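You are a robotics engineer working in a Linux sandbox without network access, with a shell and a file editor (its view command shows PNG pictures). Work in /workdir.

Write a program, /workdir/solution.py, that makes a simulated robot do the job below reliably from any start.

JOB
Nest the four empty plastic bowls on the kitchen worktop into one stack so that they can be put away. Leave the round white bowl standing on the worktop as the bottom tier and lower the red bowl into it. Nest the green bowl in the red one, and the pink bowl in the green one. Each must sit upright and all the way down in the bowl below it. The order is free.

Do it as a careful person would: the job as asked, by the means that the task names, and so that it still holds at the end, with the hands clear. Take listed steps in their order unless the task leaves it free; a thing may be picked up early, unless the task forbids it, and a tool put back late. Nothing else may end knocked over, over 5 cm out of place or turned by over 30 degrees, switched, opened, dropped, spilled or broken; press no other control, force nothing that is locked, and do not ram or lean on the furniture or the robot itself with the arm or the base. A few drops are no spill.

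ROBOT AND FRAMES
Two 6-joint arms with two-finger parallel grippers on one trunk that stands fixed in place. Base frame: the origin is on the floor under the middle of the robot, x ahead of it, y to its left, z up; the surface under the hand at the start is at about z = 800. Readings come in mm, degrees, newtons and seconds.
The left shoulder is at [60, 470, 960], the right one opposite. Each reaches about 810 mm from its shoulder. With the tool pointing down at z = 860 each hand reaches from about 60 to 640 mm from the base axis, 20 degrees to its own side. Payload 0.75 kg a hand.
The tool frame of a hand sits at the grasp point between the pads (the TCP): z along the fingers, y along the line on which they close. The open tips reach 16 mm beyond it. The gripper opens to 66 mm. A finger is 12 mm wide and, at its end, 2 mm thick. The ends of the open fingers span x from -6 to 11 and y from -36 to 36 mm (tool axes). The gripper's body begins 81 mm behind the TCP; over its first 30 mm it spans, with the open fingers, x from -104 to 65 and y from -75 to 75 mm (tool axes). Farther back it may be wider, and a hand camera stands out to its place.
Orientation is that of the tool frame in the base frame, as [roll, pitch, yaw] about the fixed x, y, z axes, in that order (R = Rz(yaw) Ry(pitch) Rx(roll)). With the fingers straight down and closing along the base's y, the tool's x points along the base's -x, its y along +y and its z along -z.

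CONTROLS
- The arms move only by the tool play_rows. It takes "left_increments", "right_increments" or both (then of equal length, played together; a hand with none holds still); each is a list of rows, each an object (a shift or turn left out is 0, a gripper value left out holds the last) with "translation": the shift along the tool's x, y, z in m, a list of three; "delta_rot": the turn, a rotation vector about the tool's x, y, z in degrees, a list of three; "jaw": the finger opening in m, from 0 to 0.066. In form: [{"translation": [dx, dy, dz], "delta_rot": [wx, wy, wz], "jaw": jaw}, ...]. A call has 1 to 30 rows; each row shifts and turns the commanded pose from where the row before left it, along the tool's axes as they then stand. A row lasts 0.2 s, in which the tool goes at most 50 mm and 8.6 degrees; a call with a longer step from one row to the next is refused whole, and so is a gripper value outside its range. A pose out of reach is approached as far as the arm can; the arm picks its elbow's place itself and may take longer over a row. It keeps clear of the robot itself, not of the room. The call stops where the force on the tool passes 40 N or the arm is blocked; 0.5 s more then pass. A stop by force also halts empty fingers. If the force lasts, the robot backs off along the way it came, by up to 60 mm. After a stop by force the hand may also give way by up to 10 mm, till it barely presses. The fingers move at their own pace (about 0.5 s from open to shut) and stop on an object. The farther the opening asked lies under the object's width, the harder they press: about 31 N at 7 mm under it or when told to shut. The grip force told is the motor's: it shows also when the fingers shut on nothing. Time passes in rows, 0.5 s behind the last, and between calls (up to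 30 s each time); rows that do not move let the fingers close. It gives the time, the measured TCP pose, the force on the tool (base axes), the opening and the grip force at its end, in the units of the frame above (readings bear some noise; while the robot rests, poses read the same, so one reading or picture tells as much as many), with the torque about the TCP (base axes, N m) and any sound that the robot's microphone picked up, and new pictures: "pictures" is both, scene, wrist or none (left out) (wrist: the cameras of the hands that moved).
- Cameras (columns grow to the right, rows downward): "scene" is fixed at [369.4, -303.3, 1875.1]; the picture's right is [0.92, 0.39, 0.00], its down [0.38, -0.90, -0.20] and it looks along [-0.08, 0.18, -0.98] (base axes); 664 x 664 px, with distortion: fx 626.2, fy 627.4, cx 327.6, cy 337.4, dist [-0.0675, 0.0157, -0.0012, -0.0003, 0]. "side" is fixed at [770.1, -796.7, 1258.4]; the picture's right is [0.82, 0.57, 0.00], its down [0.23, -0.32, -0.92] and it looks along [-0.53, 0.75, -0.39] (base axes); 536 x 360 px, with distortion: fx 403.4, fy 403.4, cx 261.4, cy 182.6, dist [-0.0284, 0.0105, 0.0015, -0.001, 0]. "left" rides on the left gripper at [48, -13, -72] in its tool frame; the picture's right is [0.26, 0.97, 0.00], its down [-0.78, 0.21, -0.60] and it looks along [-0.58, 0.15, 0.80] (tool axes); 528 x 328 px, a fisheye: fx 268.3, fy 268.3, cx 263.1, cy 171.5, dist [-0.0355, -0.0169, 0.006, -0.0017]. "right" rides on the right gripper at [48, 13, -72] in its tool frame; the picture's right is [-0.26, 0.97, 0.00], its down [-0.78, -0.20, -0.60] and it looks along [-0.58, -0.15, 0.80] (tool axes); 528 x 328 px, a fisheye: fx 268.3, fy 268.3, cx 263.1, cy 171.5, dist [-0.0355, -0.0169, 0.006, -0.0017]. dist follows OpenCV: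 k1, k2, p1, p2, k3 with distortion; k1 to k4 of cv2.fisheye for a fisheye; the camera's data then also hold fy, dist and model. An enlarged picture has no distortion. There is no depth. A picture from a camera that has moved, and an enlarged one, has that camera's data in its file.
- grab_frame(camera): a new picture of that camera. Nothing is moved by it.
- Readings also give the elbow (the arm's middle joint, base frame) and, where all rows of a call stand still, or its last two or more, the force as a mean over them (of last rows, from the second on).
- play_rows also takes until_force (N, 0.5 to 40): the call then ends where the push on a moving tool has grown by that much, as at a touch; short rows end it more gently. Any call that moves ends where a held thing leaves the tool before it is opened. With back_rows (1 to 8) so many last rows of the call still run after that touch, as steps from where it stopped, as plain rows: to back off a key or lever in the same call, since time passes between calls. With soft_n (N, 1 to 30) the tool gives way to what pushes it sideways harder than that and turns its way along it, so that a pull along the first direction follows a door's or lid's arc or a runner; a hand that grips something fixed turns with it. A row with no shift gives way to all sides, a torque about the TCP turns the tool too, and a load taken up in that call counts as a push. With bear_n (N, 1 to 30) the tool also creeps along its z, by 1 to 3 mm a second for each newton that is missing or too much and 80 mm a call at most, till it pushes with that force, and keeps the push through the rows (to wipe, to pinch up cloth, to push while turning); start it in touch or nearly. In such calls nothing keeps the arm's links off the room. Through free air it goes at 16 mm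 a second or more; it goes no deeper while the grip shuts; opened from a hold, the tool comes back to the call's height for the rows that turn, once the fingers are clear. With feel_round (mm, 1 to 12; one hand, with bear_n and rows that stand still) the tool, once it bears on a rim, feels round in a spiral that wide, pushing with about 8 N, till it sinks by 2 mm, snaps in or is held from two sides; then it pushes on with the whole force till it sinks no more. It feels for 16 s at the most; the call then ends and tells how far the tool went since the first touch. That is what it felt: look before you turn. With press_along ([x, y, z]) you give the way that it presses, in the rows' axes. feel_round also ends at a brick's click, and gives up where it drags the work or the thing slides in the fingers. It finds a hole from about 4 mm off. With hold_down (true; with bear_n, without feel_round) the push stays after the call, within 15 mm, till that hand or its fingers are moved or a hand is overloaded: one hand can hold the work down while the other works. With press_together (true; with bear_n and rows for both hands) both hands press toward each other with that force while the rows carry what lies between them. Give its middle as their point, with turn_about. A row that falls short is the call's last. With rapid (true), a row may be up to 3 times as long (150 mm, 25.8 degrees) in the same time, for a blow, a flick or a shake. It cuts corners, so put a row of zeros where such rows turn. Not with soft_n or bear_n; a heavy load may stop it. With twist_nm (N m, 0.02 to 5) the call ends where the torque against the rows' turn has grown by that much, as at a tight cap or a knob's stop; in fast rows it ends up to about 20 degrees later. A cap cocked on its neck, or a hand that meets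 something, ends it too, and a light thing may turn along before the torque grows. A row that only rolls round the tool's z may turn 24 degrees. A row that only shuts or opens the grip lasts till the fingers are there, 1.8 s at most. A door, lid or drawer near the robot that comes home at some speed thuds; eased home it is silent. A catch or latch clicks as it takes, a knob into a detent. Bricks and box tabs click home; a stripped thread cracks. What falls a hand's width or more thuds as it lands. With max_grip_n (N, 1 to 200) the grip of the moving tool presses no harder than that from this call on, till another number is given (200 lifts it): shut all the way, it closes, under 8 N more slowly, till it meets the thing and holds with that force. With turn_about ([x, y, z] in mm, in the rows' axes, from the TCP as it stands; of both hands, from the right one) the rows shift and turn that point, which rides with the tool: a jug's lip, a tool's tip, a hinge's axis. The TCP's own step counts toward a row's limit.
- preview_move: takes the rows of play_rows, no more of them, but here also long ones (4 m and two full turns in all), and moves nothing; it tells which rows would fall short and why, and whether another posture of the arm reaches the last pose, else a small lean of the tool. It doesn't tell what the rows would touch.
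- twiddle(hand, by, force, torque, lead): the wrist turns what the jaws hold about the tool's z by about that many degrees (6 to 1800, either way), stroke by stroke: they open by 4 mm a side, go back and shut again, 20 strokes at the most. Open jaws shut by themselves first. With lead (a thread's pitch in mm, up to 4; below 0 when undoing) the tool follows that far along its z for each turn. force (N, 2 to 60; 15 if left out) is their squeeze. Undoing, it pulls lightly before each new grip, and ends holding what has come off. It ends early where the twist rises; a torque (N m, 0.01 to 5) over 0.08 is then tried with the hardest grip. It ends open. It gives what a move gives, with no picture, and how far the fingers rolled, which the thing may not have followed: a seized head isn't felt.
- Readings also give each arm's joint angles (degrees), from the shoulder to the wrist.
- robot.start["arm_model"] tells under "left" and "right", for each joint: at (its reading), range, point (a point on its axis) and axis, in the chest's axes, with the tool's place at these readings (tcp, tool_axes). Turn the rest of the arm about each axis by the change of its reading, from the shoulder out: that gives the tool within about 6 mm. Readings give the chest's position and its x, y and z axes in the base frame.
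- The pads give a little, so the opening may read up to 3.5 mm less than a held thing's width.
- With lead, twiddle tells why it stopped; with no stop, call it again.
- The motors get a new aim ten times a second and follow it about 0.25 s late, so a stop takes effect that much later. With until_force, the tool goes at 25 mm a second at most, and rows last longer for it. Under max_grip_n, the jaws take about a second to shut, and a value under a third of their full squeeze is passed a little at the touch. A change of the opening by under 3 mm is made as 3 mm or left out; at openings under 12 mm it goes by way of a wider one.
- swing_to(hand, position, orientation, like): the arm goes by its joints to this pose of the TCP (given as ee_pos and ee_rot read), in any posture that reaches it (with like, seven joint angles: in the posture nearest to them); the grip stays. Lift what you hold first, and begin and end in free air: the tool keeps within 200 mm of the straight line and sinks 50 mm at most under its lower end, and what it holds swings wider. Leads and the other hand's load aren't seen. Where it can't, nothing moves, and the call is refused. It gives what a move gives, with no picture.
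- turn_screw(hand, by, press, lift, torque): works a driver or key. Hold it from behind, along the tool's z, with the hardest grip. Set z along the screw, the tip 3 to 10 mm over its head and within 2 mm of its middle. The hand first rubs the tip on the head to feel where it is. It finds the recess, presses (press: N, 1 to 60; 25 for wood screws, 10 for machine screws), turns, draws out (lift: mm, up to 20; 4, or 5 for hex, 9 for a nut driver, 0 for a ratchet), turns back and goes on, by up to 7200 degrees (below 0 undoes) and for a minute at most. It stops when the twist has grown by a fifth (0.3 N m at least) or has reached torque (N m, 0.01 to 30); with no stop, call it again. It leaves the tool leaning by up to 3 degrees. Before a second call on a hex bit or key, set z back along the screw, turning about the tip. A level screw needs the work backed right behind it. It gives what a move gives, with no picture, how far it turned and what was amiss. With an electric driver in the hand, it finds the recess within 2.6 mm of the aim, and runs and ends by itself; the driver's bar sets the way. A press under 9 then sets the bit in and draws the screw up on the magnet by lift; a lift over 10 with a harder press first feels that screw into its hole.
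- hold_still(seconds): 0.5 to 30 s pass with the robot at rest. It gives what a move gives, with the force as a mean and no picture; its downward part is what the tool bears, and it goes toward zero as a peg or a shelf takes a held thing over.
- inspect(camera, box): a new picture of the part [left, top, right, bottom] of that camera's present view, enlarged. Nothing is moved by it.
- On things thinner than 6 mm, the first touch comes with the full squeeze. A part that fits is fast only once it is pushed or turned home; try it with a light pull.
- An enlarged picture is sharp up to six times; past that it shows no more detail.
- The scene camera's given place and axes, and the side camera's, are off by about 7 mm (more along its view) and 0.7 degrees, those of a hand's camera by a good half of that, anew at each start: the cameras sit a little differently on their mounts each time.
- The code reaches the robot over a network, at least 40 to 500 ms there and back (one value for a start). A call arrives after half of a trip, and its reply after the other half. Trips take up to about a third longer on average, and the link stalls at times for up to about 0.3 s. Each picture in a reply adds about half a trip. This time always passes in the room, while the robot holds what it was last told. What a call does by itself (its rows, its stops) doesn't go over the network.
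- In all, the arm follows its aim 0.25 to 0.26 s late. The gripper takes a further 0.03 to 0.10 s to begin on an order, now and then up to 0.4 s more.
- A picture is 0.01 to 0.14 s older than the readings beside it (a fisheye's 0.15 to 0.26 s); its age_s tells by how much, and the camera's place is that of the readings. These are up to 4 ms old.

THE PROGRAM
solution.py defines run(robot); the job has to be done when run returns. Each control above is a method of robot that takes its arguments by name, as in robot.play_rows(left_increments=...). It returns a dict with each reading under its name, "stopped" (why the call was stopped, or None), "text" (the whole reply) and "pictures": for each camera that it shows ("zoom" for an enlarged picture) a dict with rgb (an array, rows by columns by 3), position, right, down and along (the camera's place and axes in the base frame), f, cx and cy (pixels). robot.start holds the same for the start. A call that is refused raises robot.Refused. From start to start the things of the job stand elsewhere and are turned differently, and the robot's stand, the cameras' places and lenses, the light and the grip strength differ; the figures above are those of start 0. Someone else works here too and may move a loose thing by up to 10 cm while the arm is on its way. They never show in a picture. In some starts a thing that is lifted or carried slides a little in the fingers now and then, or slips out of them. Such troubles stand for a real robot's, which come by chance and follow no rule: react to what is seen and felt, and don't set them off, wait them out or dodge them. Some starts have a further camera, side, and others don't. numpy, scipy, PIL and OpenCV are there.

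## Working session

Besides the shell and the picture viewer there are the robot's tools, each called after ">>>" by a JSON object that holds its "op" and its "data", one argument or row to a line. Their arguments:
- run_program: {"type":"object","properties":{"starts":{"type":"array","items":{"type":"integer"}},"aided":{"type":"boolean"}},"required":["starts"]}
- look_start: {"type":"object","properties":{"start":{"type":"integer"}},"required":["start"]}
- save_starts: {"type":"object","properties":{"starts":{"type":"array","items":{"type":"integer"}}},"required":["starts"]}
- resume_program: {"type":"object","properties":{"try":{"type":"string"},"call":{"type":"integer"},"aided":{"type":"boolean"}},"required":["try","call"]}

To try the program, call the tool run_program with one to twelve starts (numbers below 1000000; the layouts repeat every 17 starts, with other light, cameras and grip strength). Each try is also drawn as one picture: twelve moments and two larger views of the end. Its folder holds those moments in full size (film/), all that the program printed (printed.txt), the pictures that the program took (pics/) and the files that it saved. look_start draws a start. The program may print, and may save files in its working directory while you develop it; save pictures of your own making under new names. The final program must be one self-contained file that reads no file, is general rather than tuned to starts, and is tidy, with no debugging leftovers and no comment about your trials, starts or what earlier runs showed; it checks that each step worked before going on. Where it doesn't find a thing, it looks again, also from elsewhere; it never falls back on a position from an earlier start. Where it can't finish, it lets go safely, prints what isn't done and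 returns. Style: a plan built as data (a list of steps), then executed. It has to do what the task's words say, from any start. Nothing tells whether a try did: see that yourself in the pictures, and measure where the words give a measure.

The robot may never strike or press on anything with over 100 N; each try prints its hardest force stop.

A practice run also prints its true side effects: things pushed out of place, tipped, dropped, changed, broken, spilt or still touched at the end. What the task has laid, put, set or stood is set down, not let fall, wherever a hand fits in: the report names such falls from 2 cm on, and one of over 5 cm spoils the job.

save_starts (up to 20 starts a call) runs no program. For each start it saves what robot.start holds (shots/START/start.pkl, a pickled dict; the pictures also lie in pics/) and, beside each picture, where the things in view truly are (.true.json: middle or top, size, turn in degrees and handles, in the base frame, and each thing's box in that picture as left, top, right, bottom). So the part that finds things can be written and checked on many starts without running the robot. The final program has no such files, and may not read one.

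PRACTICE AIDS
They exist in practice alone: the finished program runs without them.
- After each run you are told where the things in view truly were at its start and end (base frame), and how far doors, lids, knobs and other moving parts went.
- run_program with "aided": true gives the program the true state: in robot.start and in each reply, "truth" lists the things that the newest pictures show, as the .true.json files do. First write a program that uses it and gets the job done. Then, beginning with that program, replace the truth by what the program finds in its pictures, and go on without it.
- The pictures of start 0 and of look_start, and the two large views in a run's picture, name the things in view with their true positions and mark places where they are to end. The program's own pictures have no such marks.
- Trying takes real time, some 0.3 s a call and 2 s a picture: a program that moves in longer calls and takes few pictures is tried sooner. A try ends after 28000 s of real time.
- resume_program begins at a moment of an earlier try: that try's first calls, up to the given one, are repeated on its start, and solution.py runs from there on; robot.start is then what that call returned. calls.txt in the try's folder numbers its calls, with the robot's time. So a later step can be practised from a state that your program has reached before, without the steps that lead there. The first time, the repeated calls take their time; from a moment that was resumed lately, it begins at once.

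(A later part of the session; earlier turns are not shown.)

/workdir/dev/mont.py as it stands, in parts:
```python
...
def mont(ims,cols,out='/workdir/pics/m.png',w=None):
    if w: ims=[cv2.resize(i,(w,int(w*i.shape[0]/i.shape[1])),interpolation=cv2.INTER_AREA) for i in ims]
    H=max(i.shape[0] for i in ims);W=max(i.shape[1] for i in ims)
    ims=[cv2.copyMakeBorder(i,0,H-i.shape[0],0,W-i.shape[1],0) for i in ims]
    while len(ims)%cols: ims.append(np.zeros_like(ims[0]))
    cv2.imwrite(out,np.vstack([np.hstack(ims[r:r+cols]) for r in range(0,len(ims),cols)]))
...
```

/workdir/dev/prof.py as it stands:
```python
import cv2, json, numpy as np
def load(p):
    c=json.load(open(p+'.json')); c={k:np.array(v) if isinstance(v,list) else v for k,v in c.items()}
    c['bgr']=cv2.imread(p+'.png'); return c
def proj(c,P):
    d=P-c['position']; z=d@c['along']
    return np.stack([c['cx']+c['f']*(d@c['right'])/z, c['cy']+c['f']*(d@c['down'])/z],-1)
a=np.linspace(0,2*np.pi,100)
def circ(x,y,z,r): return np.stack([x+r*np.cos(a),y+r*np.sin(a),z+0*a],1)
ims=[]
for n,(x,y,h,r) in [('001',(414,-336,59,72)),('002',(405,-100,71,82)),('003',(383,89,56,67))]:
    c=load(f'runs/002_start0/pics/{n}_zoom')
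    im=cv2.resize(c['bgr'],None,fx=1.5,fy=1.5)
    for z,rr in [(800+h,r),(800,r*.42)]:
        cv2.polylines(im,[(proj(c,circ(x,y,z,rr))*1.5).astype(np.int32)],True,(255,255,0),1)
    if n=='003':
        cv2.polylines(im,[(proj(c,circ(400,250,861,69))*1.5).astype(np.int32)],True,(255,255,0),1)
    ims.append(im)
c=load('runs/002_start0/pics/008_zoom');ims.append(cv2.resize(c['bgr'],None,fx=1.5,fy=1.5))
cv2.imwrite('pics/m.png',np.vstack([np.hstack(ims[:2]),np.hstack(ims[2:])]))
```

View /workdir/pics/m.png

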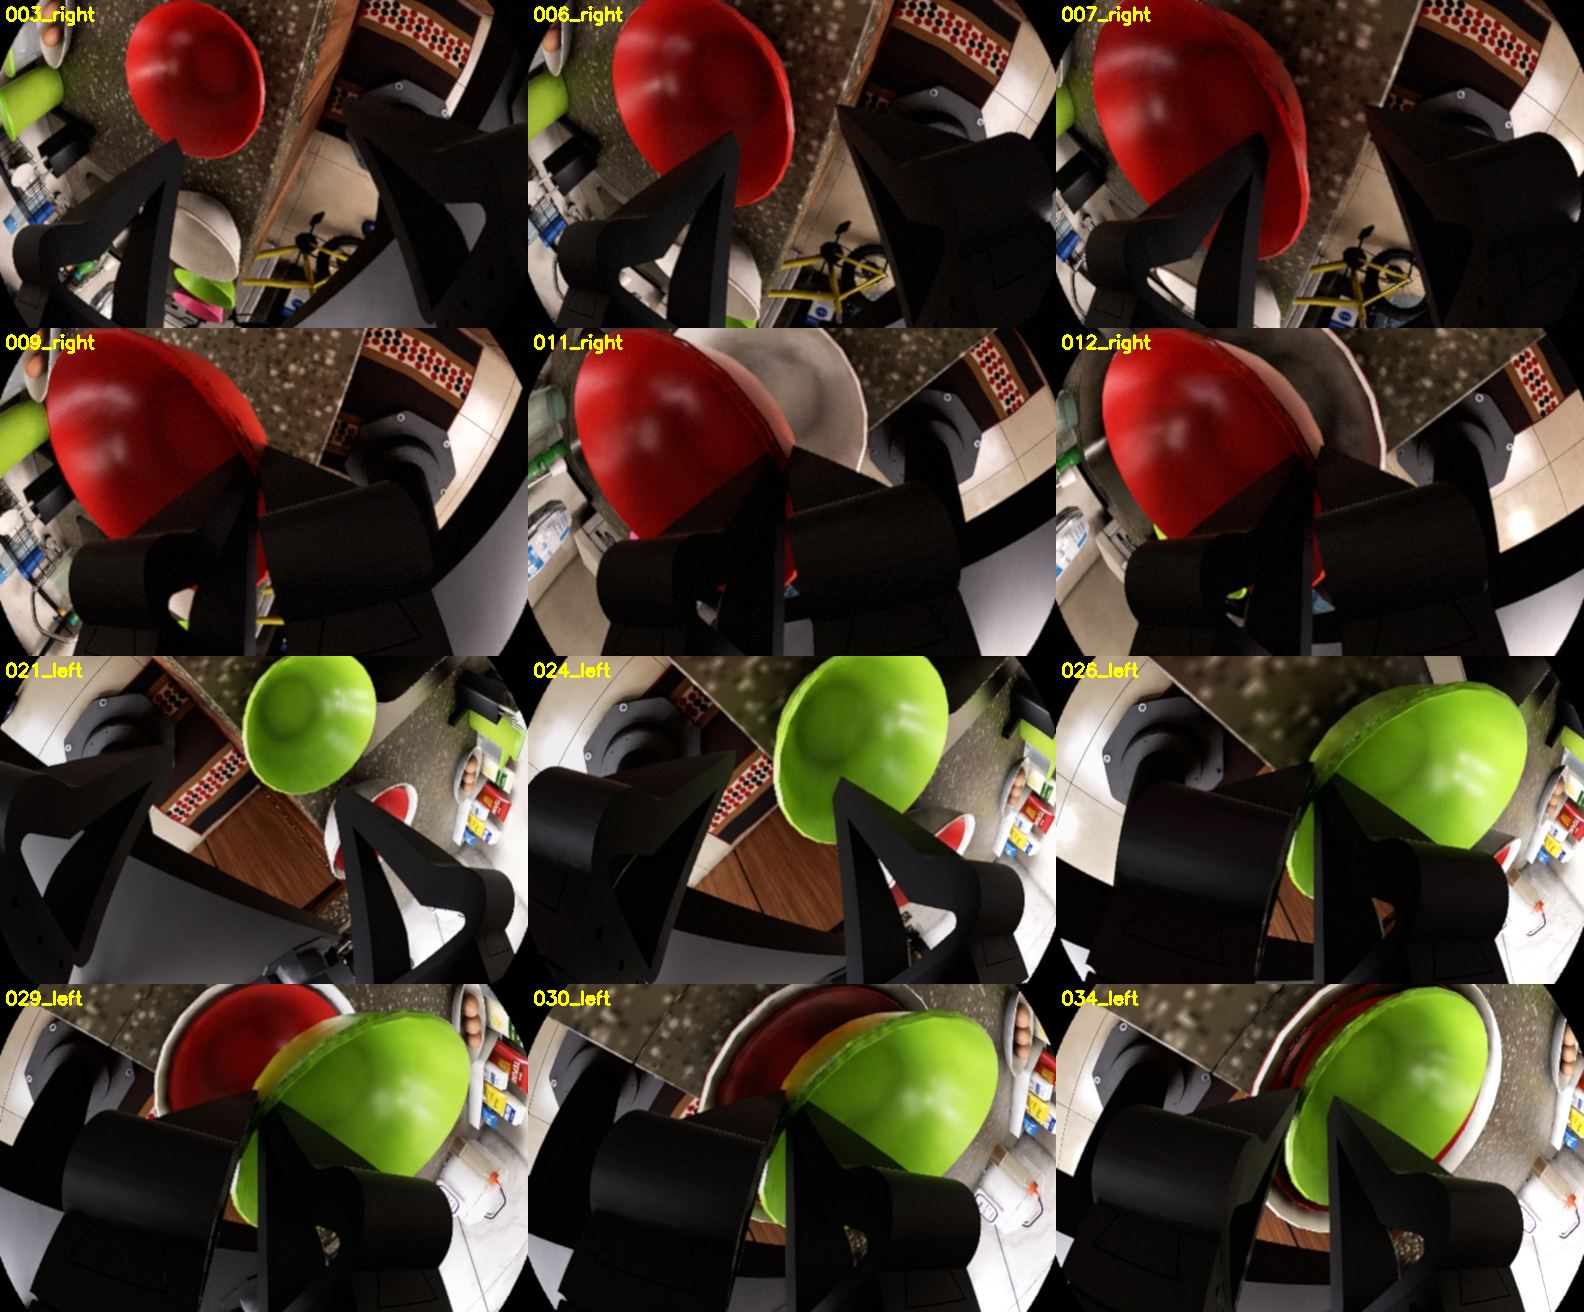

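```bash
cd /workdir; cat > dev/prof2.py <<'EOF'
import cv2, json, numpy as np
from scipy.optimize import least_squares
exec(open('dev/prof.py').read().split('ims=[]')[0])
a=np.linspace(0,2*np.pi,720)
for n,name,(x,y,h,R) in [('001','red',(414,-336,59,75)),('002','white',(405,-100,71,85)),('003','green',(383,89,56,70)),('003','pink',(400,250,61,72))]:
    c=load(f'runs/002_start0/pics/{n}_zoom'); b=c['bgr'].astype(float); B,G,Rr=b[...,0],b[...,1],b[...,2]
    m={'red':(Rr>2.6*G)&(Rr>15),'white':(B>75)&(Rr<1.45*B)&(G<1.25*B),'green':(G>2*B)&(G>Rr)&(G>25),'pink':(Rr>1.6*G)&(B>1.1*G)&(Rr>45)}[name].astype(np.uint8)
    m=cv2.morphologyEx(m,cv2.MORPH_OPEN,np.ones((3,3)))
    k,l,st,_=cv2.connectedComponentsWithStats(m); p=proj(c,np.array([x,y,800.+h-15])).astype(int)
    m=(l==l[p[1],p[0]]).astype(np.uint8)
    cs=max(cv2.findContours(m,0,1)[0],key=len); hull=cv2.convexHull(cs); m=np.zeros_like(m); cv2.fillPoly(m,[hull],1)
    sd=cv2.distanceTransform(m,2,5)-cv2.distanceTransform(1-m,2,5)
    from scipy.ndimage import map_coordinates as mc
    S=lambda P: mc(sd,proj(c,P)[:,::-1].T,order=1,mode='nearest')
    v=np.arctan2(y-c['position'][1],x-c['position'][0]); far=np.cos(a-v)>-0.1
    r=least_squares(lambda q:np.r_[S(circ(x+q[0],y+q[1],800+h+q[2],q[3]))[far],0.5*q[2]],[2,2,0,R],loss='soft_l1',diff_step=1e-2)
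    q=r.x; print(name,q.round(1))
    out=[]
    for d in range(0,h,4):
        rs=np.arange(10,95,.25); ok=[S(circ(x+q[0],y+q[1],800+h+q[2]-d,rr)).min()>-0.5 for rr in rs]
        out.append((d,float(rs[ok].max()) if any(ok) else 0))
    print(out)
EOF
python3 dev/prof2.py
```

```text
red [-5.9 10.  -8.1 72.9]
[(0, 70.5), (4, 72.5), (8, 71.5), (12, 70.25), (16, 68.75), (20, 67.0), (24, 65.25), (28, 63.5), (32, 61.25), (36, 59.25), (40, 57.0), (44, 54.25), (48, 51.5), (52, 48.0), (56, 44.0)]
white [-0.2  7.6 -5.6 85.3]
[(0, 83.0), (4, 84.25), (8, 80.5), (12, 76.25), (16, 72.25), (20, 68.25), (24, 64.25), (28, 60.25), (32, 56.25), (36, 52.25), (40, 48.25), (44, 44.0), (48, 40.25), (52, 36.0), (56, 32.0), (60, 28.0), (64, 24.0), (68, 20.0)]
green [-0.3  9.4 -5.9 67.3]
[(0, 64.25), (4, 63.75), (8, 59.0), (12, 54.25), (16, 49.75), (20, 43.75), (24, 37.75), (28, 31.25), (32, 25.0), (36, 18.75), (40, 12.5), (44, 0), (48, 0), (52, 0)]
pink [ 2.3  5.6 -4.3 68.7]
[(0, 65.0), (4, 67.75), (8, 66.5), (12, 65.0), (16, 63.75), (20, 62.0), (24, 60.25), (28, 54.0), (32, 47.25), (36, 40.75), (40, 34.0), (44, 27.25), (48, 20.75), (52, 14.25), (56, 0), (60, 0)]
```

>>> {"op": "save_starts", "data": {
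  "starts": [17,18,19,20,21,22,23,24,25,26,27,28,29,30,31,32,33,34,35,36]
}}

```text
shots/17: start.pkl, pics/000_scene.true.json, pics/000_right.true.json, pics/000_left.true.json, pics/000_side.true.json
shots/18: start.pkl, pics/000_scene.true.json, pics/000_right.true.json, pics/000_left.true.json, pics/000_side.true.json
shots/19: start.pkl, pics/000_scene.true.json, pics/000_right.true.json, pics/000_left.true.json, pics/000_side.true.json
shots/20: start.pkl, pics/000_scene.true.json, pics/000_right.true.json, pics/000_left.true.json, pics/000_side.true.json
shots/21: start.pkl, pics/000_scene.true.json, pics/000_right.true.json, pics/000_left.true.json, pics/000_side.true.json
shots/22: start.pkl, pics/000_scene.true.json, pics/000_right.true.json, pics/000_left.true.json, pics/000_side.true.json
shots/23: start.pkl, pics/000_scene.true.json, pics/000_right.true.json, pics/000_left.true.json, pics/000_side.true.json
shots/24: start.pkl, pics/000_scene.true.json, pics/000_right.true.json, pics/000_left.true.json, pics/000_side.true.json
shots/25: start.pkl, pics/000_scene.true.json, pics/000_right.true.json, pics/000_left.true.json, pics/000_side.true.json
shots/26: start.pkl, pics/000_scene.true.json, pics/000_right.true.json, pics/000_left.true.json, pics/000_side.true.json
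shots/27: start.pkl, pics/000_scene.true.json, pics/000_right.true.json, pics/000_left.true.json, pics/000_side.true.json
shots/28: start.pkl, pics/000_scene.true.json, pics/000_right.true.json, pics/000_left.true.json, pics/000_side.true.json
shots/29: start.pkl, pics/000_scene.true.json, pics/000_right.true.json, pics/000_left.true.json, pics/000_side.true.json
shots/30: start.pkl, pics/000_scene.true.json, pics/000_right.true.json, pics/000_left.true.json, pics/000_side.true.json
shots/31: start.pkl, pics/000_scene.true.json, pics/000_right.true.json, pics/000_left.true.json, pics/000_side.true.json
shots/32: start.pkl, pics/000_scene.true.json, pics/000_right.true.json, pics/000_left.true.json, pics/000_side.true.json
shots/33: start.pkl, pics/000_scene.true.json, pics/000_right.true.json, pics/000_left.true.json, pics/000_side.true.json
shots/34: start.pkl, pics/000_scene.true.json, pics/000_right.true.json, pics/000_left.true.json, pics/000_side.true.json
shots/35: start.pkl, pics/000_scene.true.json, pics/000_right.true.json, pics/000_left.true.json, pics/000_side.true.json
shots/36: start.pkl, pics/000_scene.true.json, pics/000_right.true.json, pics/000_left.true.json, pics/000_side.true.json
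```

>>> {"op": "save_starts", "data": {
  "starts": [37,38,39,40,41,42,43,44,45,46,47,48,49,50,51,52,53,54,55,56]
}}

```text
shots/37: start.pkl, pics/000_scene.true.json, pics/000_right.true.json, pics/000_left.true.json, pics/000_side.true.json
shots/38: start.pkl, pics/000_scene.true.json, pics/000_right.true.json, pics/000_left.true.json, pics/000_side.true.json
shots/39: start.pkl, pics/000_scene.true.json, pics/000_right.true.json, pics/000_left.true.json, pics/000_side.true.json
shots/40: start.pkl, pics/000_scene.true.json, pics/000_right.true.json, pics/000_left.true.json, pics/000_side.true.json
shots/41: start.pkl, pics/000_scene.true.json, pics/000_right.true.json, pics/000_left.true.json, pics/000_side.true.json
shots/42: start.pkl, pics/000_scene.true.json, pics/000_right.true.json, pics/000_left.true.json, pics/000_side.true.json
shots/43: start.pkl, pics/000_scene.true.json, pics/000_right.true.json, pics/000_left.true.json, pics/000_side.true.json
shots/44: start.pkl, pics/000_scene.true.json, pics/000_right.true.json, pics/000_left.true.json, pics/000_side.true.json
shots/45: start.pkl, pics/000_scene.true.json, pics/000_right.true.json, pics/000_left.true.json, pics/000_side.true.json
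shots/46: start.pkl, pics/000_scene.true.json, pics/000_right.true.json, pics/000_left.true.json, pics/000_side.true.json
shots/47: start.pkl, pics/000_scene.true.json, pics/000_right.true.json, pics/000_left.true.json, pics/000_side.true.json
shots/48: start.pkl, pics/000_scene.true.json, pics/000_right.true.json, pics/000_left.true.json, pics/000_side.true.json
shots/49: start.pkl, pics/000_scene.true.json, pics/000_right.true.json, pics/000_left.true.json, pics/000_side.true.json
shots/50: start.pkl, pics/000_scene.true.json, pics/000_right.true.json, pics/000_left.true.json, pics/000_side.true.json
shots/51: start.pkl, pics/000_scene.true.json, pics/000_right.true.json, pics/000_left.true.json, pics/000_side.true.json
shots/52: start.pkl, pics/000_scene.true.json, pics/000_right.true.json, pics/000_left.true.json, pics/000_side.true.json
shots/53: start.pkl, pics/000_scene.true.json, pics/000_right.true.json, pics/000_left.true.json, pics/000_side.true.json
shots/54: start.pkl, pics/000_scene.true.json, pics/000_right.true.json, pics/000_left.true.json, pics/000_side.true.json
shots/55: start.pkl, pics/000_scene.true.json, pics/000_right.true.json, pics/000_left.true.json, pics/000_side.true.json
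shots/56: start.pkl, pics/000_scene.true.json, pics/000_right.true.json, pics/000_left.true.json, pics/000_side.true.json
```

```bash
cd /workdir; cat > dev/col.py <<'EOF'
import pickle, json, numpy as np, cv2, sys
sys.path.insert(0,'dev'); from mont import mont
NAME={150:'red',170:'white',140:'green',144:'pink'}
tiles=[]; stats={}
for i in range(57):
    s=pickle.load(open(f'shots/{i}/start.pkl','rb'))
    if 'side' not in s['pictures']: print(i,'no side')
    if i>=17 and i%2==0:
        tiles.append(cv2.resize(s['pictures']['left' if i%4 else 'right']['rgb'][:,:,::-1],(396,246),interpolation=cv2.INTER_AREA))
    for c in ('scene','left','right'):
        rgb=s['pictures'][c]['rgb']; hsv=cv2.cvtColor(rgb.astype(np.float32)/255,cv2.COLOR_RGB2HSV)
        for t in json.load(open(f'shots/{i}/pics/000_{c}.true.json'))['things']:
            if 'bowl' not in t['name'] or 'box' not in t or int(t['size'][0]) not in NAME: continue
            l,tp,r,b=t['box']; w,h=r-l,b-tp
            if min(w,h)<40: continue
            p=hsv[max(0,tp+h//4):b-h//4,max(0,l+w//4):r-w//4].reshape(-1,3); p=p[p[:,2]>.27]
            if len(p)<w*h/8: continue
            p[:,0]=(p[:,0]+180)%360-180
            stats.setdefault((NAME[int(t['size'][0])],c=='scene'),[]).append(np.median(p,0))
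np.set_printoptions(precision=2,suppress=True)
for k,v in sorted(stats.items()): print(k,len(v),np.percentile(v,[0,5,50,95,100],axis=0).T.round(2).tolist())
mont(tiles,4)
EOF
python3 dev/col.py | sed -E 's/([0-9]\.[0-9]{2})[0-9]+/\1/g'
```

```text
('green', False) 101 [[77.14, 79.75, 83.65, 86.94, 88.7], [0.8, 0.82, 0.86, 0.93, 0.95], [0.34, 0.37, 0.56, 0.75, 0.79]]
('green', True) 57 [[76.85, 80.72, 84.95, 87.87, 88.8], [0.83, 0.85, 0.89, 0.92, 0.92], [0.38, 0.38, 0.47, 0.6, 0.71]]
('pink', False) 50 [[-25.21, -19.78, -12.93, -9.03, -6.05], [0.51, 0.55, 0.71, 0.78, 0.79], [0.42, 0.48, 0.63, 0.89, 0.95]]
('pink', True) 57 [[-20.8, -16.03, -12.19, -8.53, -7.36], [0.7, 0.74, 0.79, 0.85, 0.88], [0.41, 0.45, 0.58, 0.73, 0.78]]
('red', False) 72 [[0.74, 1.05, 2.16, 3.44, 3.87], [0.78, 0.88, 0.93, 0.96, 0.97], [0.34, 0.38, 0.51, 0.66, 0.72]]
('red', True) 56 [[-0.76, 0.63, 1.4, 2.18, 2.93], [0.83, 0.92, 0.95, 0.96, 0.97], [0.33, 0.35, 0.4, 0.51, 0.57]]
('white', False) 71 [[11.25, 28.56, 36.52, 50.88, 60.0], [0.04, 0.05, 0.14, 0.24, 0.32], [0.36, 0.49, 0.69, 0.86, 1.0]]
('white', True) 57 [[-120.0, 23.91, 36.0, 50.33, 70.91], [0.04, 0.06, 0.17, 0.29, 0.32], [0.44, 0.51, 0.62, 0.77, 0.82]]
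```

View /workdir/pics/m.png

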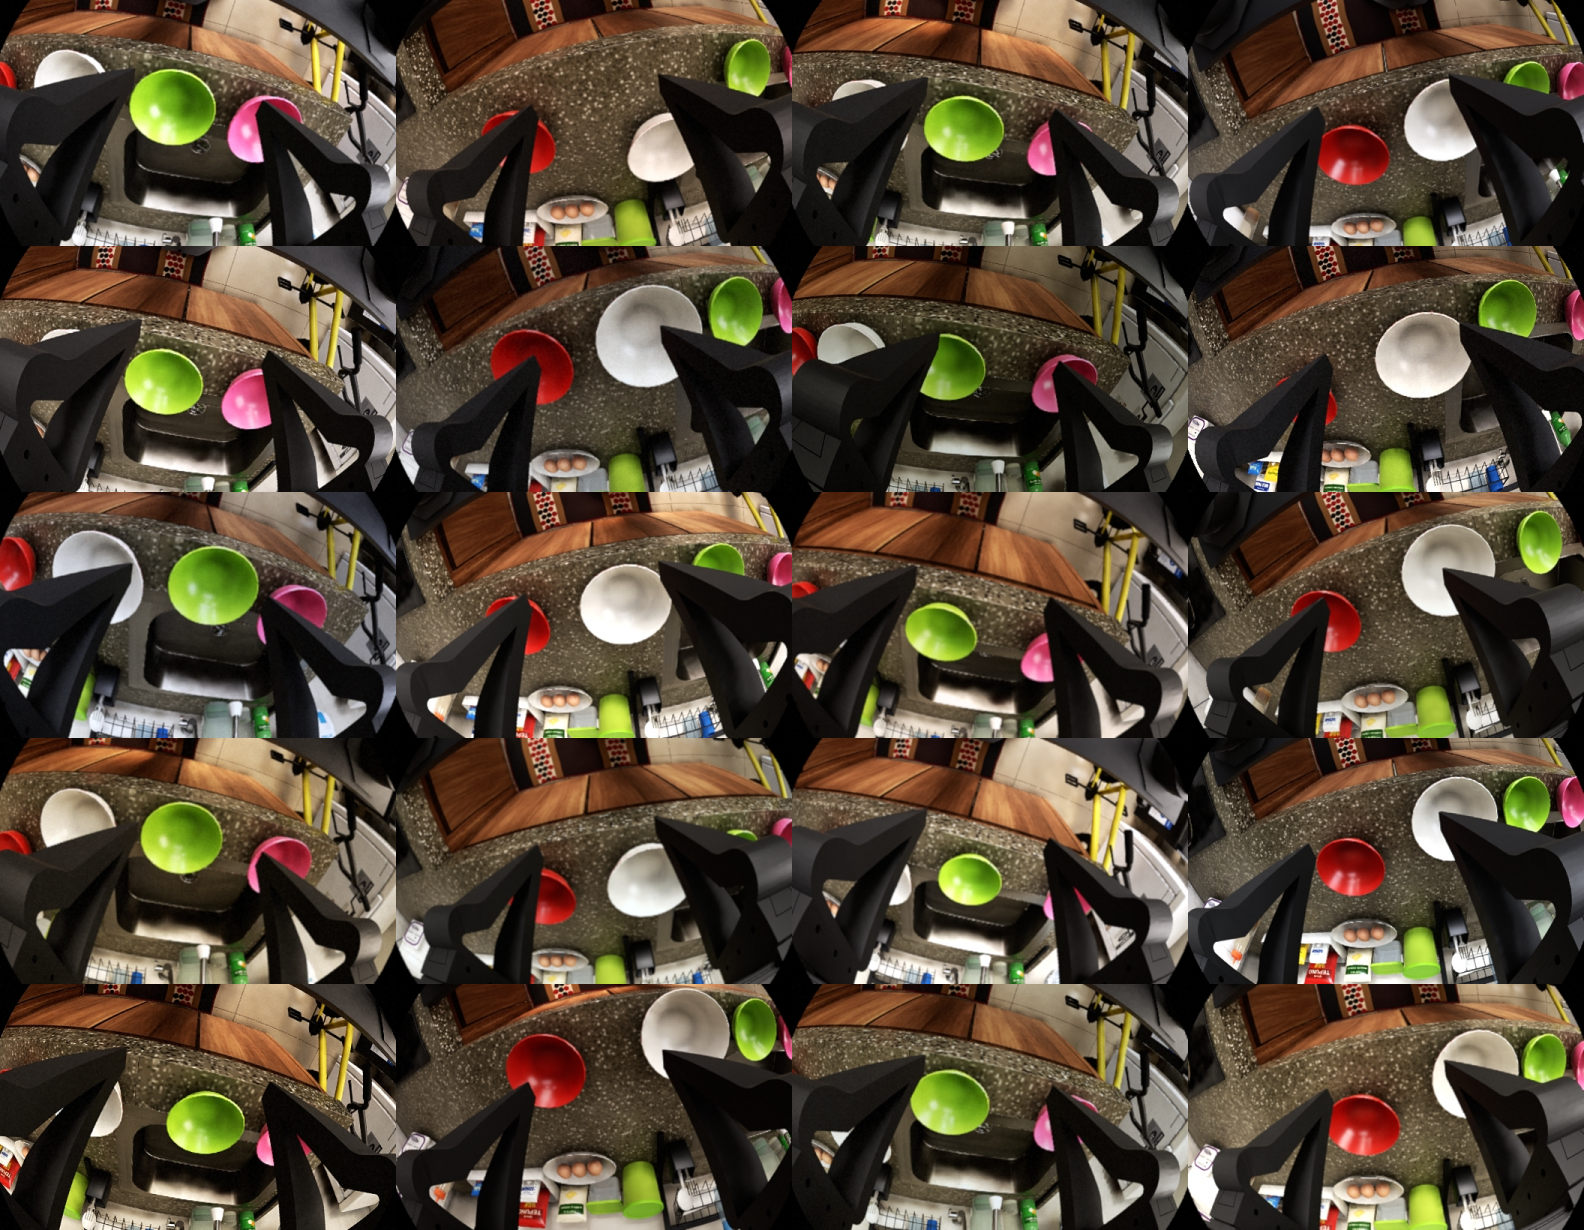

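```bash
cd /workdir; cat > dev/fing0.py <<'EOF'
import pickle, numpy as np, cv2, sys
from scipy.spatial.transform import Rotation as Rot
sys.path.insert(0,'dev'); from mont import mont
def project(c,P):
    d=(P-c['position'])@np.array([c['right'],c['down'],c['along']]).T
    r=np.hypot(d[...,0],d[...,1]); t=np.arctan2(r,d[...,2]); k=c['dist']
    s=t*(1+k[0]*t**2+k[1]*t**4+k[2]*t**6+k[3]*t**8)/r
    return np.stack([c['cx']+c['f']*s*d[...,0],c['cy']+c['fy']*s*d[...,1]],-1)
ims=[]
for h in ('left','right'):
    acc=[];
    for i in range(57):
        s=pickle.load(open(f'shots/{i}/start.pkl','rb')); c=s['pictures'][h]
        p=np.array(s[h+'_ee_pos']);Q=Rot.from_euler('xyz',s[h+'_ee_rot'],degrees=True).as_matrix()
        if i<5: print(h,((c['position']-p)@Q).round(1),(c['along']@Q).round(3),c['f'],c['cx'],c['cy'],c['dist'])
        acc.append(cv2.warpAffine(c['rgb'],np.float32([[1,0,263.5-c['cx']],[0,1,163.5-c['cy']]]),(528,328)))
    c=dict(c,cx=263.5,cy=163.5,f=268,fy=268)
    im=cv2.resize((np.median(acc,0)/255)**.6*255,None,fx=3,fy=3).astype(np.uint8)[:,:,::-1].copy()
    for sg in (1,-1):
        for P in [(0,33,16),(0,33,0),(5,33,16),(-5,33,16),(20,33,-40),(-20,33,-40),(20,55,-40),(-20,55,-40)]:
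            q=project(c,p+Q@(np.array(P)*[1,sg,1]))*3+1
            cv2.circle(im,tuple(q.astype(int)),4,(0,255,255),-1); cv2.putText(im,str(P),tuple(q.astype(int)),0,.4,(0,255,0),1) if P[2]<0 else 0
    ims.append(im[180:])
mont(ims,1)
EOF
python3 dev/fing0.py
```

```text
left [ 48.7 -12.  -72.8] [-0.577  0.153  0.803] 268.3 263.1 171.5 [-0.0355 -0.0169  0.006  -0.0017]
left [ 48.  -13.5 -72.6] [-0.577  0.153  0.802] 268.3 263.1 171.5 [-0.0355 -0.0169  0.006  -0.0017]
left [ 48.7 -13.3 -72.8] [-0.577  0.153  0.802] 268.3 263.1 171.5 [-0.0355 -0.0169  0.006  -0.0017]
left [ 49.1 -12.5 -72.8] [-0.577  0.154  0.802] 268.3 263.1 171.5 [-0.0355 -0.0169  0.006  -0.0017]
left [ 48.2 -13.4 -73.1] [-0.577  0.154  0.802] 268.3 263.1 171.5 [-0.0355 -0.0169  0.006  -0.0017]
right [ 49.2  12.4 -72.1] [-0.577 -0.151  0.802] 268.3 263.1 171.5 [-0.0355 -0.0169  0.006  -0.0017]
right [ 48.4  13.4 -71.5] [-0.578 -0.154  0.801] 268.3 263.1 171.5 [-0.0355 -0.0169  0.006  -0.0017]
right [ 47.8  12.4 -72.1] [-0.577 -0.153  0.802] 268.3 263.1 171.5 [-0.0355 -0.0169  0.006  -0.0017]
right [ 48.5  12.3 -72.1] [-0.577 -0.153  0.803] 268.3 263.1 171.5 [-0.0355 -0.0169  0.006  -0.0017]
right [ 47.7  12.6 -71.7] [-0.577 -0.153  0.803] 268.3 263.1 171.5 [-0.0355 -0.0169  0.006  -0.0017]
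```

View /workdir/pics/m.png

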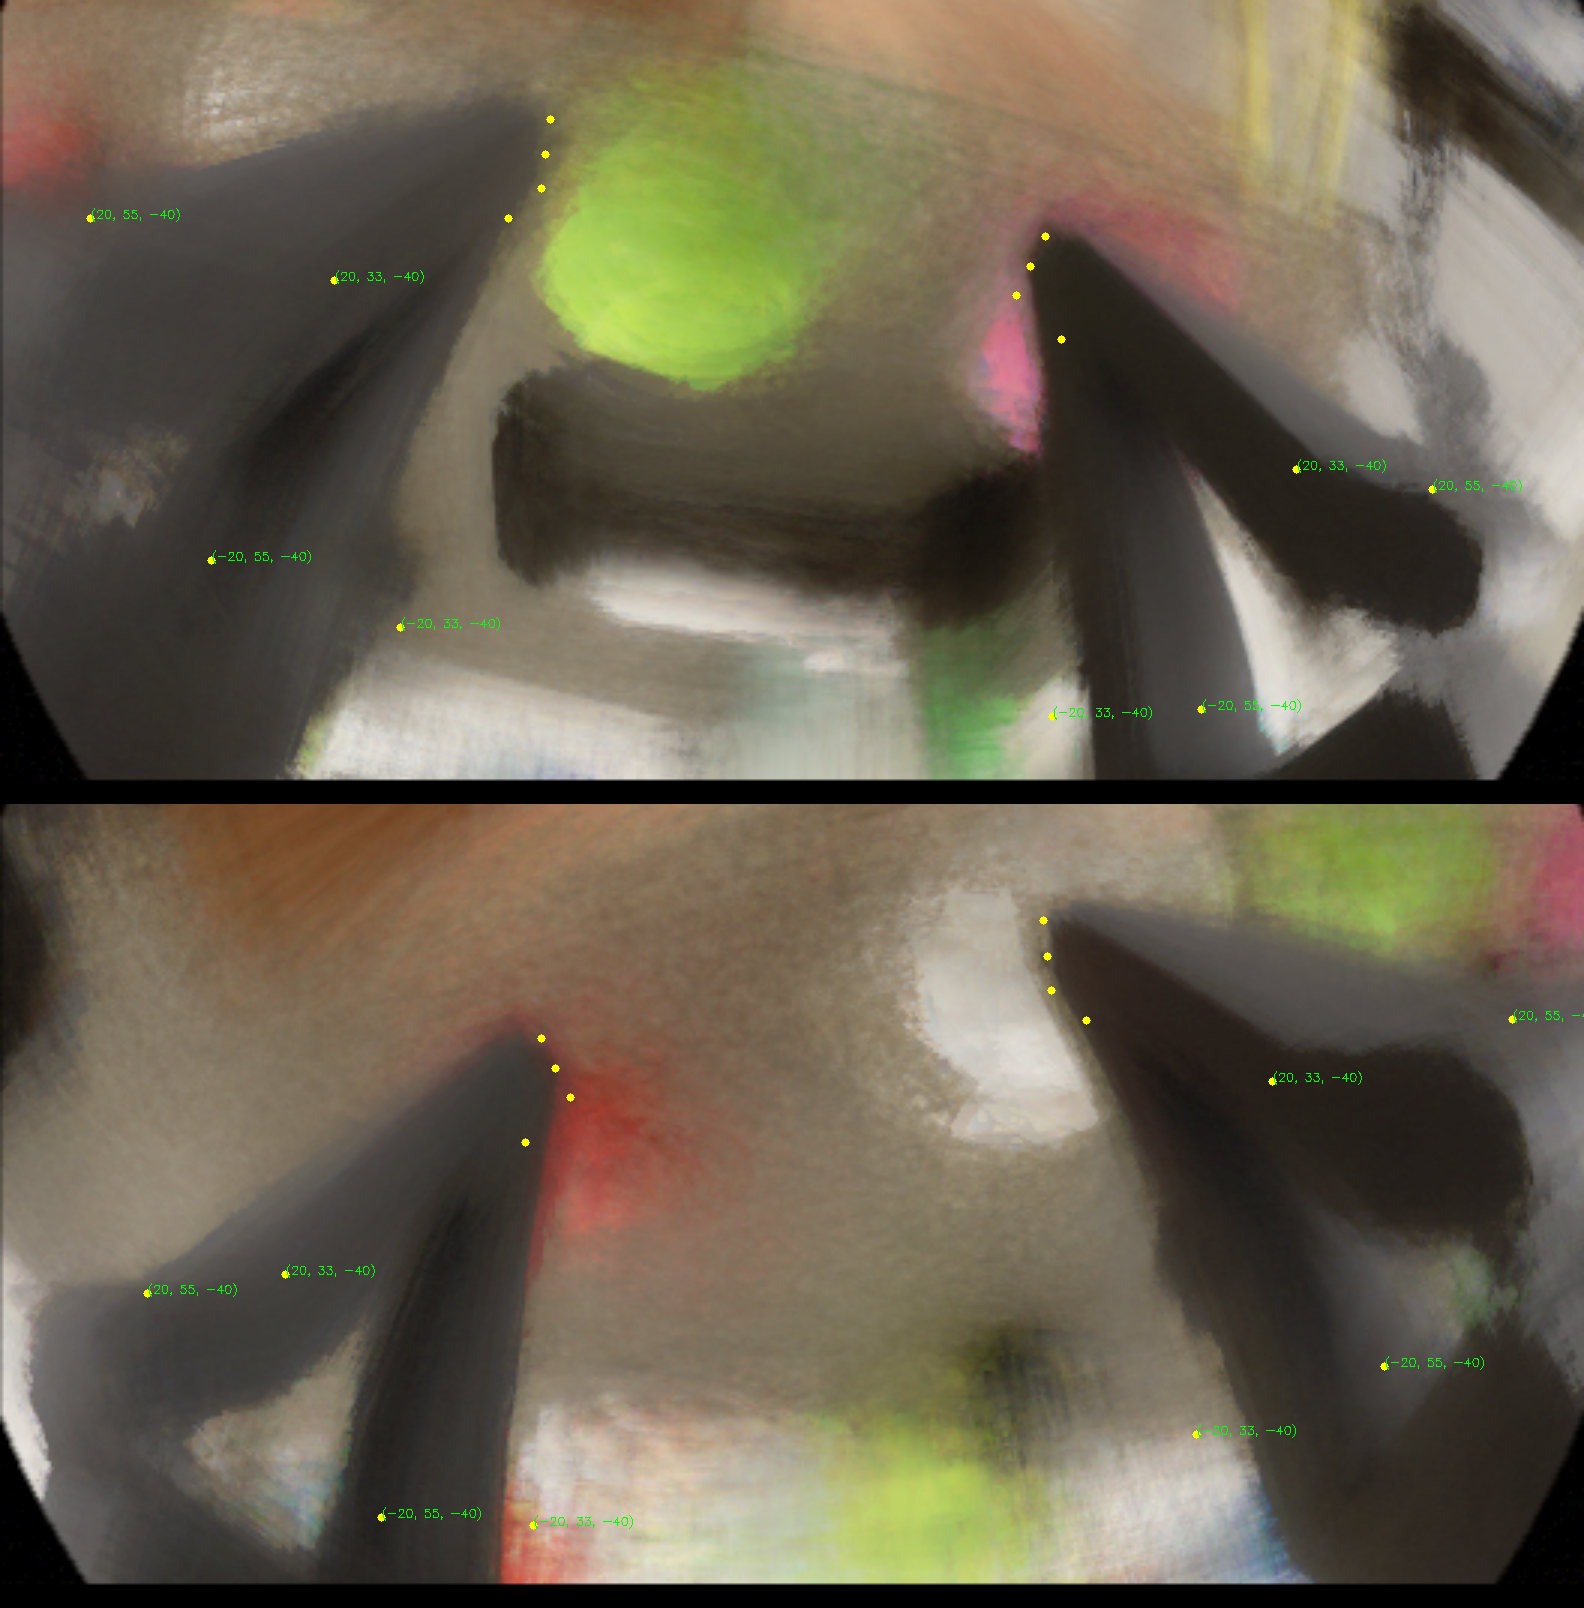

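```bash
cd /workdir; cat > dev/fing1.py <<'EOF'
import pickle, numpy as np, cv2, sys
from scipy.spatial.transform import Rotation as Rot
from scipy.ndimage import map_coordinates as mc
from scipy.optimize import least_squares
sys.path.insert(0,'dev'); from mont import mont
np.set_printoptions(precision=2,suppress=True,linewidth=200)
def project(c,P):
    d=(P-c['position'])@np.array([c['right'],c['down'],c['along']]).T
    r=np.hypot(d[...,0],d[...,1]); t=np.arctan2(r,d[...,2]); k=c['dist']
    s=t*(1+k[0]*t**2+k[1]*t**4+k[2]*t**6+k[3]*t**8)/r
    return np.stack([c['cx']+c['f']*s*d[...,0],c['cy']+c['fy']*s*d[...,1]],-1)
cams=[]
for h in ('left','right'):
    for i in range(57):
        s=pickle.load(open(f'shots/{i}/start.pkl','rb')); c=dict(s['pictures'][h])
        p=np.array(s[h+'_ee_pos']);Q=Rot.from_euler('xyz',s[h+'_ee_rot'],degrees=True).as_matrix()
        c['position']=(c['position']-p)@Q
        for k in ('right','down','along'): c[k]=c[k]@Q
        c['im']=np.sqrt(cv2.GaussianBlur(c['rgb'].astype(np.float32),(0,0),.8)+4); c['h']=h; c['w']=s[h+'_width']
        cams.append(c)
print([np.mean([c['position'] for c in cams if c['h']==h],0) for h in ('left','right')])
t=np.linspace(0.05,1,24)[:,None]
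def edges(m,w):
    A0=np.array([m[0],m[1],16]);A1=np.array([m[2],m[3],-34]);B0=np.array([m[4],m[5],16]);B1=np.array([m[6],m[7],-34])
    P=[];D=[];O=[]
    for s in (1,-1):
        for a,b,o in((A0,A1,-1),(B0,B1,1)):
            P.append((a+t*(b-a)+[0,w/2,0])*[1,s,1]); D.append(np.tile((b-a)*[1,s,1]/50,(len(t),1))); O.append(np.tile([o,s*o,0],(len(t),1)))
    return np.vstack(P),np.vstack(D),np.vstack(O)
def normals(c,P,D,O):
    q=project(c,P);d=project(c,P+D)-q;n=d[:,::-1]*[1,-1];n/=np.linalg.norm(n,axis=1)[:,None]
    return n*np.sign(((project(c,P+O)-q)*n).sum(1))[:,None]
def samp(im,q):
    return cv2.remap(im,q[...,0].astype(np.float32),q[...,1].astype(np.float32),cv2.INTER_LINEAR,borderMode=cv2.BORDER_REPLICATE)
def search(c,m):
    P,D,O=edges(m,c['w']); n=normals(c,P,D,O); best=np.zeros(3)
    for span,st,gap in ((9,1,2.),(1,.25,1.2)):
        g=np.arange(-span,span+1e-6,st); G=best+np.stack(np.meshgrid(g,g,g),-1).reshape(-1,3)
        q=project(c,P[None]-G[:,None])
        d=(samp(c['im'],q+gap*n)-samp(c['im'],q-gap*n)).mean(-1)
        sc=np.sqrt(np.clip(d,0,4)).mean(1); best=G[sc.argmax()]
    return best,sc.max()
m=np.array([-3,1,-17,1,7,3,21,21.])
for it in range(4):
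    obs=[]
    for c in cams:
        c['off'],c['sc']=search(c,m)
        P,D,O=edges(m,c['w']); n=normals(c,P,D,O); q=project(c,P-c['off'])
        s=np.arange(-6,6.1,.25) if it<2 else np.arange(-3,3.1,.25)
        L=q[:,None]+s[None,:,None]*n[:,None]
        d=(samp(c['im'],L+n[:,None])-samp(c['im'],L-n[:,None])).mean(-1)
        k=d.argmax(1); ok=(d.max(1)>1)&(k>0)&(k<len(s)-1)
        obs.append((q+s[k][:,None]*n,n,ok))
    def res(x,split=False):
        r=[]
        for j,(c,(q,n,ok)) in enumerate(zip(cams,obs)):
            P,_,_=edges(x[:8],c['w']); o=x[8+3*j:11+3*j]
            r.append((((project(c,P-o)-q)*n).sum(1))*ok); r.append(o/2.5)
        return np.concatenate(r)
    from scipy.sparse import lil_matrix
    S=lil_matrix((len(cams)*99,8+3*len(cams))); S[:,:8]=1
    for j in range(len(cams)): S[j*99:j*99+99,8+3*j:11+3*j]=1
    r=least_squares(res,np.r_[m,np.ravel([c['off'] for c in cams])],jac_sparsity=S,loss='soft_l1',f_scale=1.0,max_nfev=30)
    m=r.x[:8]; off=r.x[8:].reshape(-1,3)
    print(m,off.mean(0),off.std(0),np.median(np.abs(r.fun[r.fun!=0])),np.percentile([c['sc'] for c in cams],[0,5,50]))
ims=[]
for c in sorted(cams,key=lambda c:c['sc'])[:6]+cams[:3]:
    im=((c['rgb']/255)**.6*255).astype(np.uint8)[:,:,::-1].copy()
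    for q in project(c,edges(m,c['w'])[0]-c['off']): cv2.circle(im,tuple(np.round(q).astype(int)),1,(0,255,255),-1)
    cv2.putText(im,str(c['off']),(5,20),0,.6,(255,255,0),2); ims.append(im)
mont(ims,3)
EOF
time python3 dev/fing1.py
```

```text
[array([ 48.36, -12.77, -72.75]), array([ 48.25,  12.75, -71.96])]
[ -1.39   0.46 -17.86   4.32   5.54  14.44  20.55  20.69] [ 0.07 -0.31  0.63] [3.83 2.61 4.64] 0.4739921563004903 [0.79 0.84 0.97]
[ -7.52   3.53 -25.18   8.26   5.78  11.26  17.37  28.37] [-0.03 -0.18 -0.33] [4.13 3.07 4.61] 0.36167767033136566 [1.05 1.16 1.36]
[ -7.62   3.54 -25.33   8.31   6.94   8.25  16.86  29.94] [-0.03 -0.17  0.12] [4.14 3.09 4.75] 0.3193794260754811 [1.06 1.2  1.39]
[ -6.99   3.2  -24.72   7.98   7.26   7.55  17.09  29.43] [-0.03 -0.17  0.38] [4.11 3.03 4.71] 0.31530819966064916 [1.08 1.19 1.39]
real	0m37.469s
user	0m40.613s
sys	0m3.147s
```

View /workdir/pics/m.png

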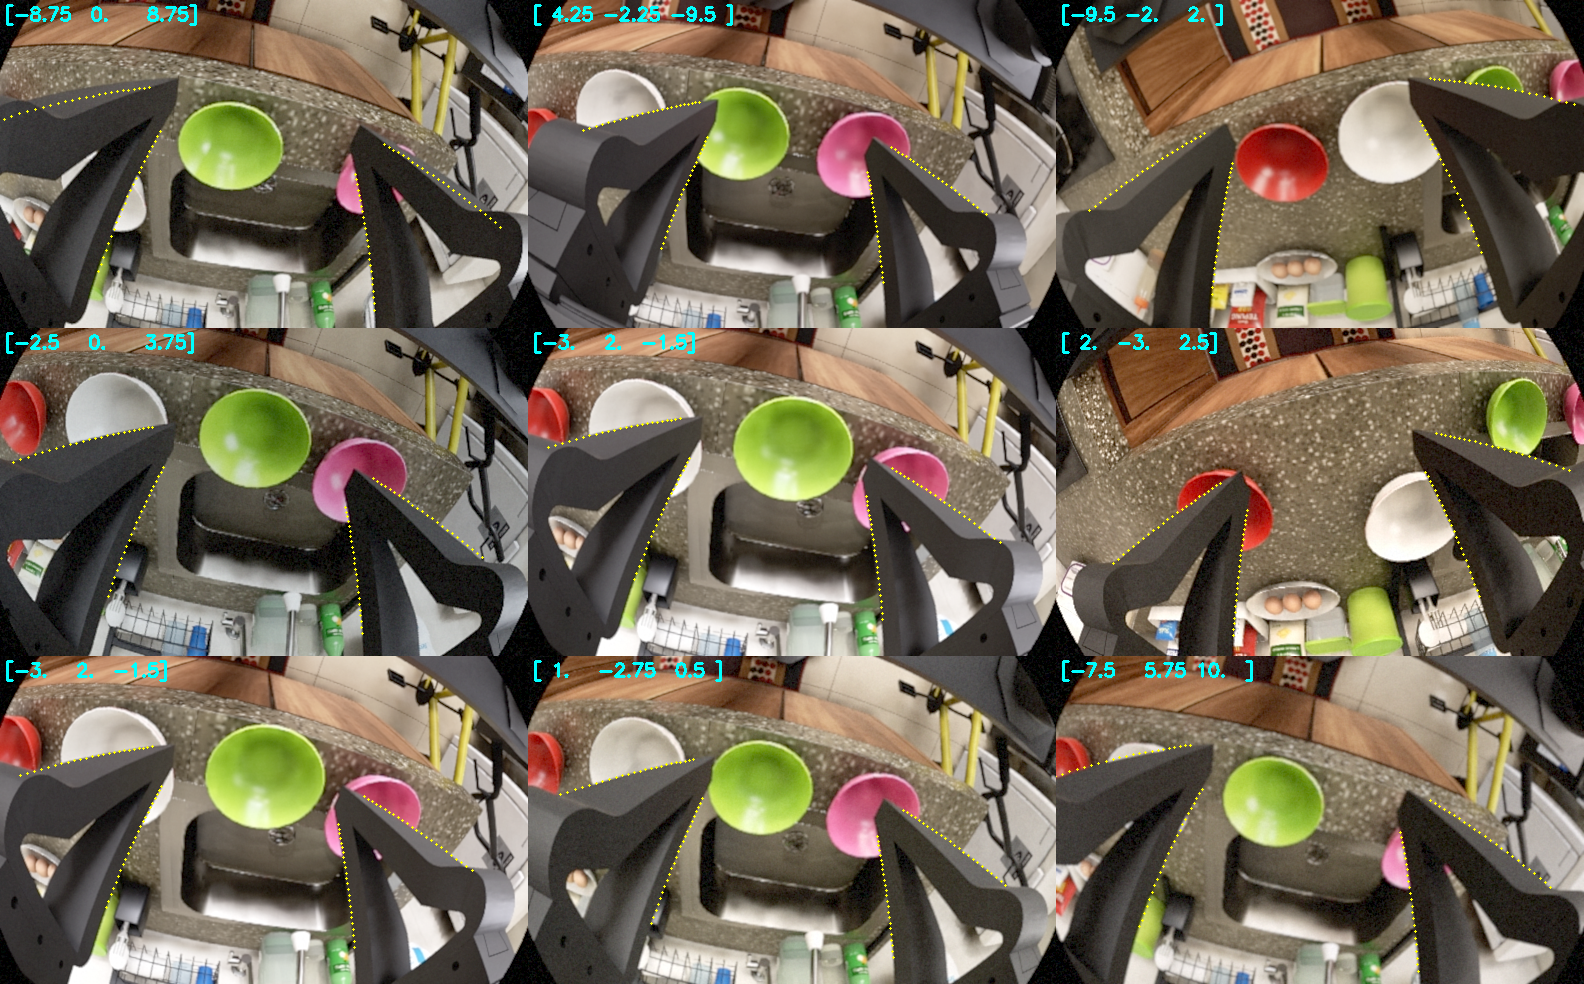

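```bash
cd /workdir; python3 - <<'EOF'
s=open('dev/fing1.py').read()
a=s.index('t=np.linspace'); b=s.index('def normals')
s=s[:a]+'''t=np.linspace(0.05,1,20)[:,None]; t2=np.linspace(.2,.8,8)[:,None]
def edges(m,w):
    A0=np.array([m[0],m[1],16]);A1=np.array([m[2],m[1],-30]);B0=np.array([m[4],m[1]+2,16]);B1=np.array([m[6],m[7],-30]); T=np.array([m[4],m[1],16])
    P=[];D=[];O=[]
    for s in (1,-1):
        for a,b,o,u in((A0,A1,(-1,-1,0),t),(B0,B1,(1,1,0),t),(A0,T,(0,-1,.3),t2)):
            P.append((a+u*(b-a)+[0,w/2,0])*[1,s,1]); D.append(np.tile((b-a)*[1,s,1]/50,(len(u),1))); O.append(np.tile(np.array(o)*[1,s,1],(len(u),1)))
    return np.vstack(P),np.vstack(D),np.vstack(O)
'''+s[b:]
s=s.replace('m=np.array([-3,1,-17,1,7,3,21,21.])','m=np.array([-3,1,-16,1,7,3,20,20.])').replace('range(4)','range(6)').replace('if it<2','if it<3')
open('dev/fing1.py','w').write(s)
EOF
time python3 dev/fing1.py
```

```text
[array([ 48.36, -12.77, -72.75]), array([ 48.25,  12.75, -71.96])]
[ 0.8  -0.71 -9.23  1.    9.88  3.   20.82 19.62] [-0.06 -0.14  2.16] [3.78 2.67 4.33] 0.8217533942646796 [0.73 0.8  0.92]
[-0.37 -0.04 -9.64  1.    8.73  3.   19.02 19.34] [-0.04 -0.13  0.8 ] [3.78 2.69 4.36] 0.6687777768990681 [0.95 1.04 1.23]
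[-0.68  0.1  -9.52  1.    8.66  3.   19.07 19.08] [-0.05 -0.14  0.57] [3.74 2.62 4.22] 0.686668061089989 [1.02 1.11 1.33]
[-0.67  0.2  -9.95  1.    8.71  3.   18.85 19.45] [-0.   -0.13  0.27] [3.79 2.64 4.27] 0.522321386492674 [1.01 1.1  1.33]
[ -0.69   0.23 -10.12   1.     8.7    3.    18.75  19.67] [-0.   -0.12  0.19] [3.8  2.65 4.3 ] 0.5096047303783039 [1.01 1.1  1.33]
[ -0.69   0.24 -10.15   1.     8.71   3.    18.73  19.72] [ 0.01 -0.13  0.17] [3.81 2.64 4.31] 0.5083888651006239 [1.01 1.1  1.33]
real	0m59.702s
user	1m4.904s
sys	0m4.709s
```

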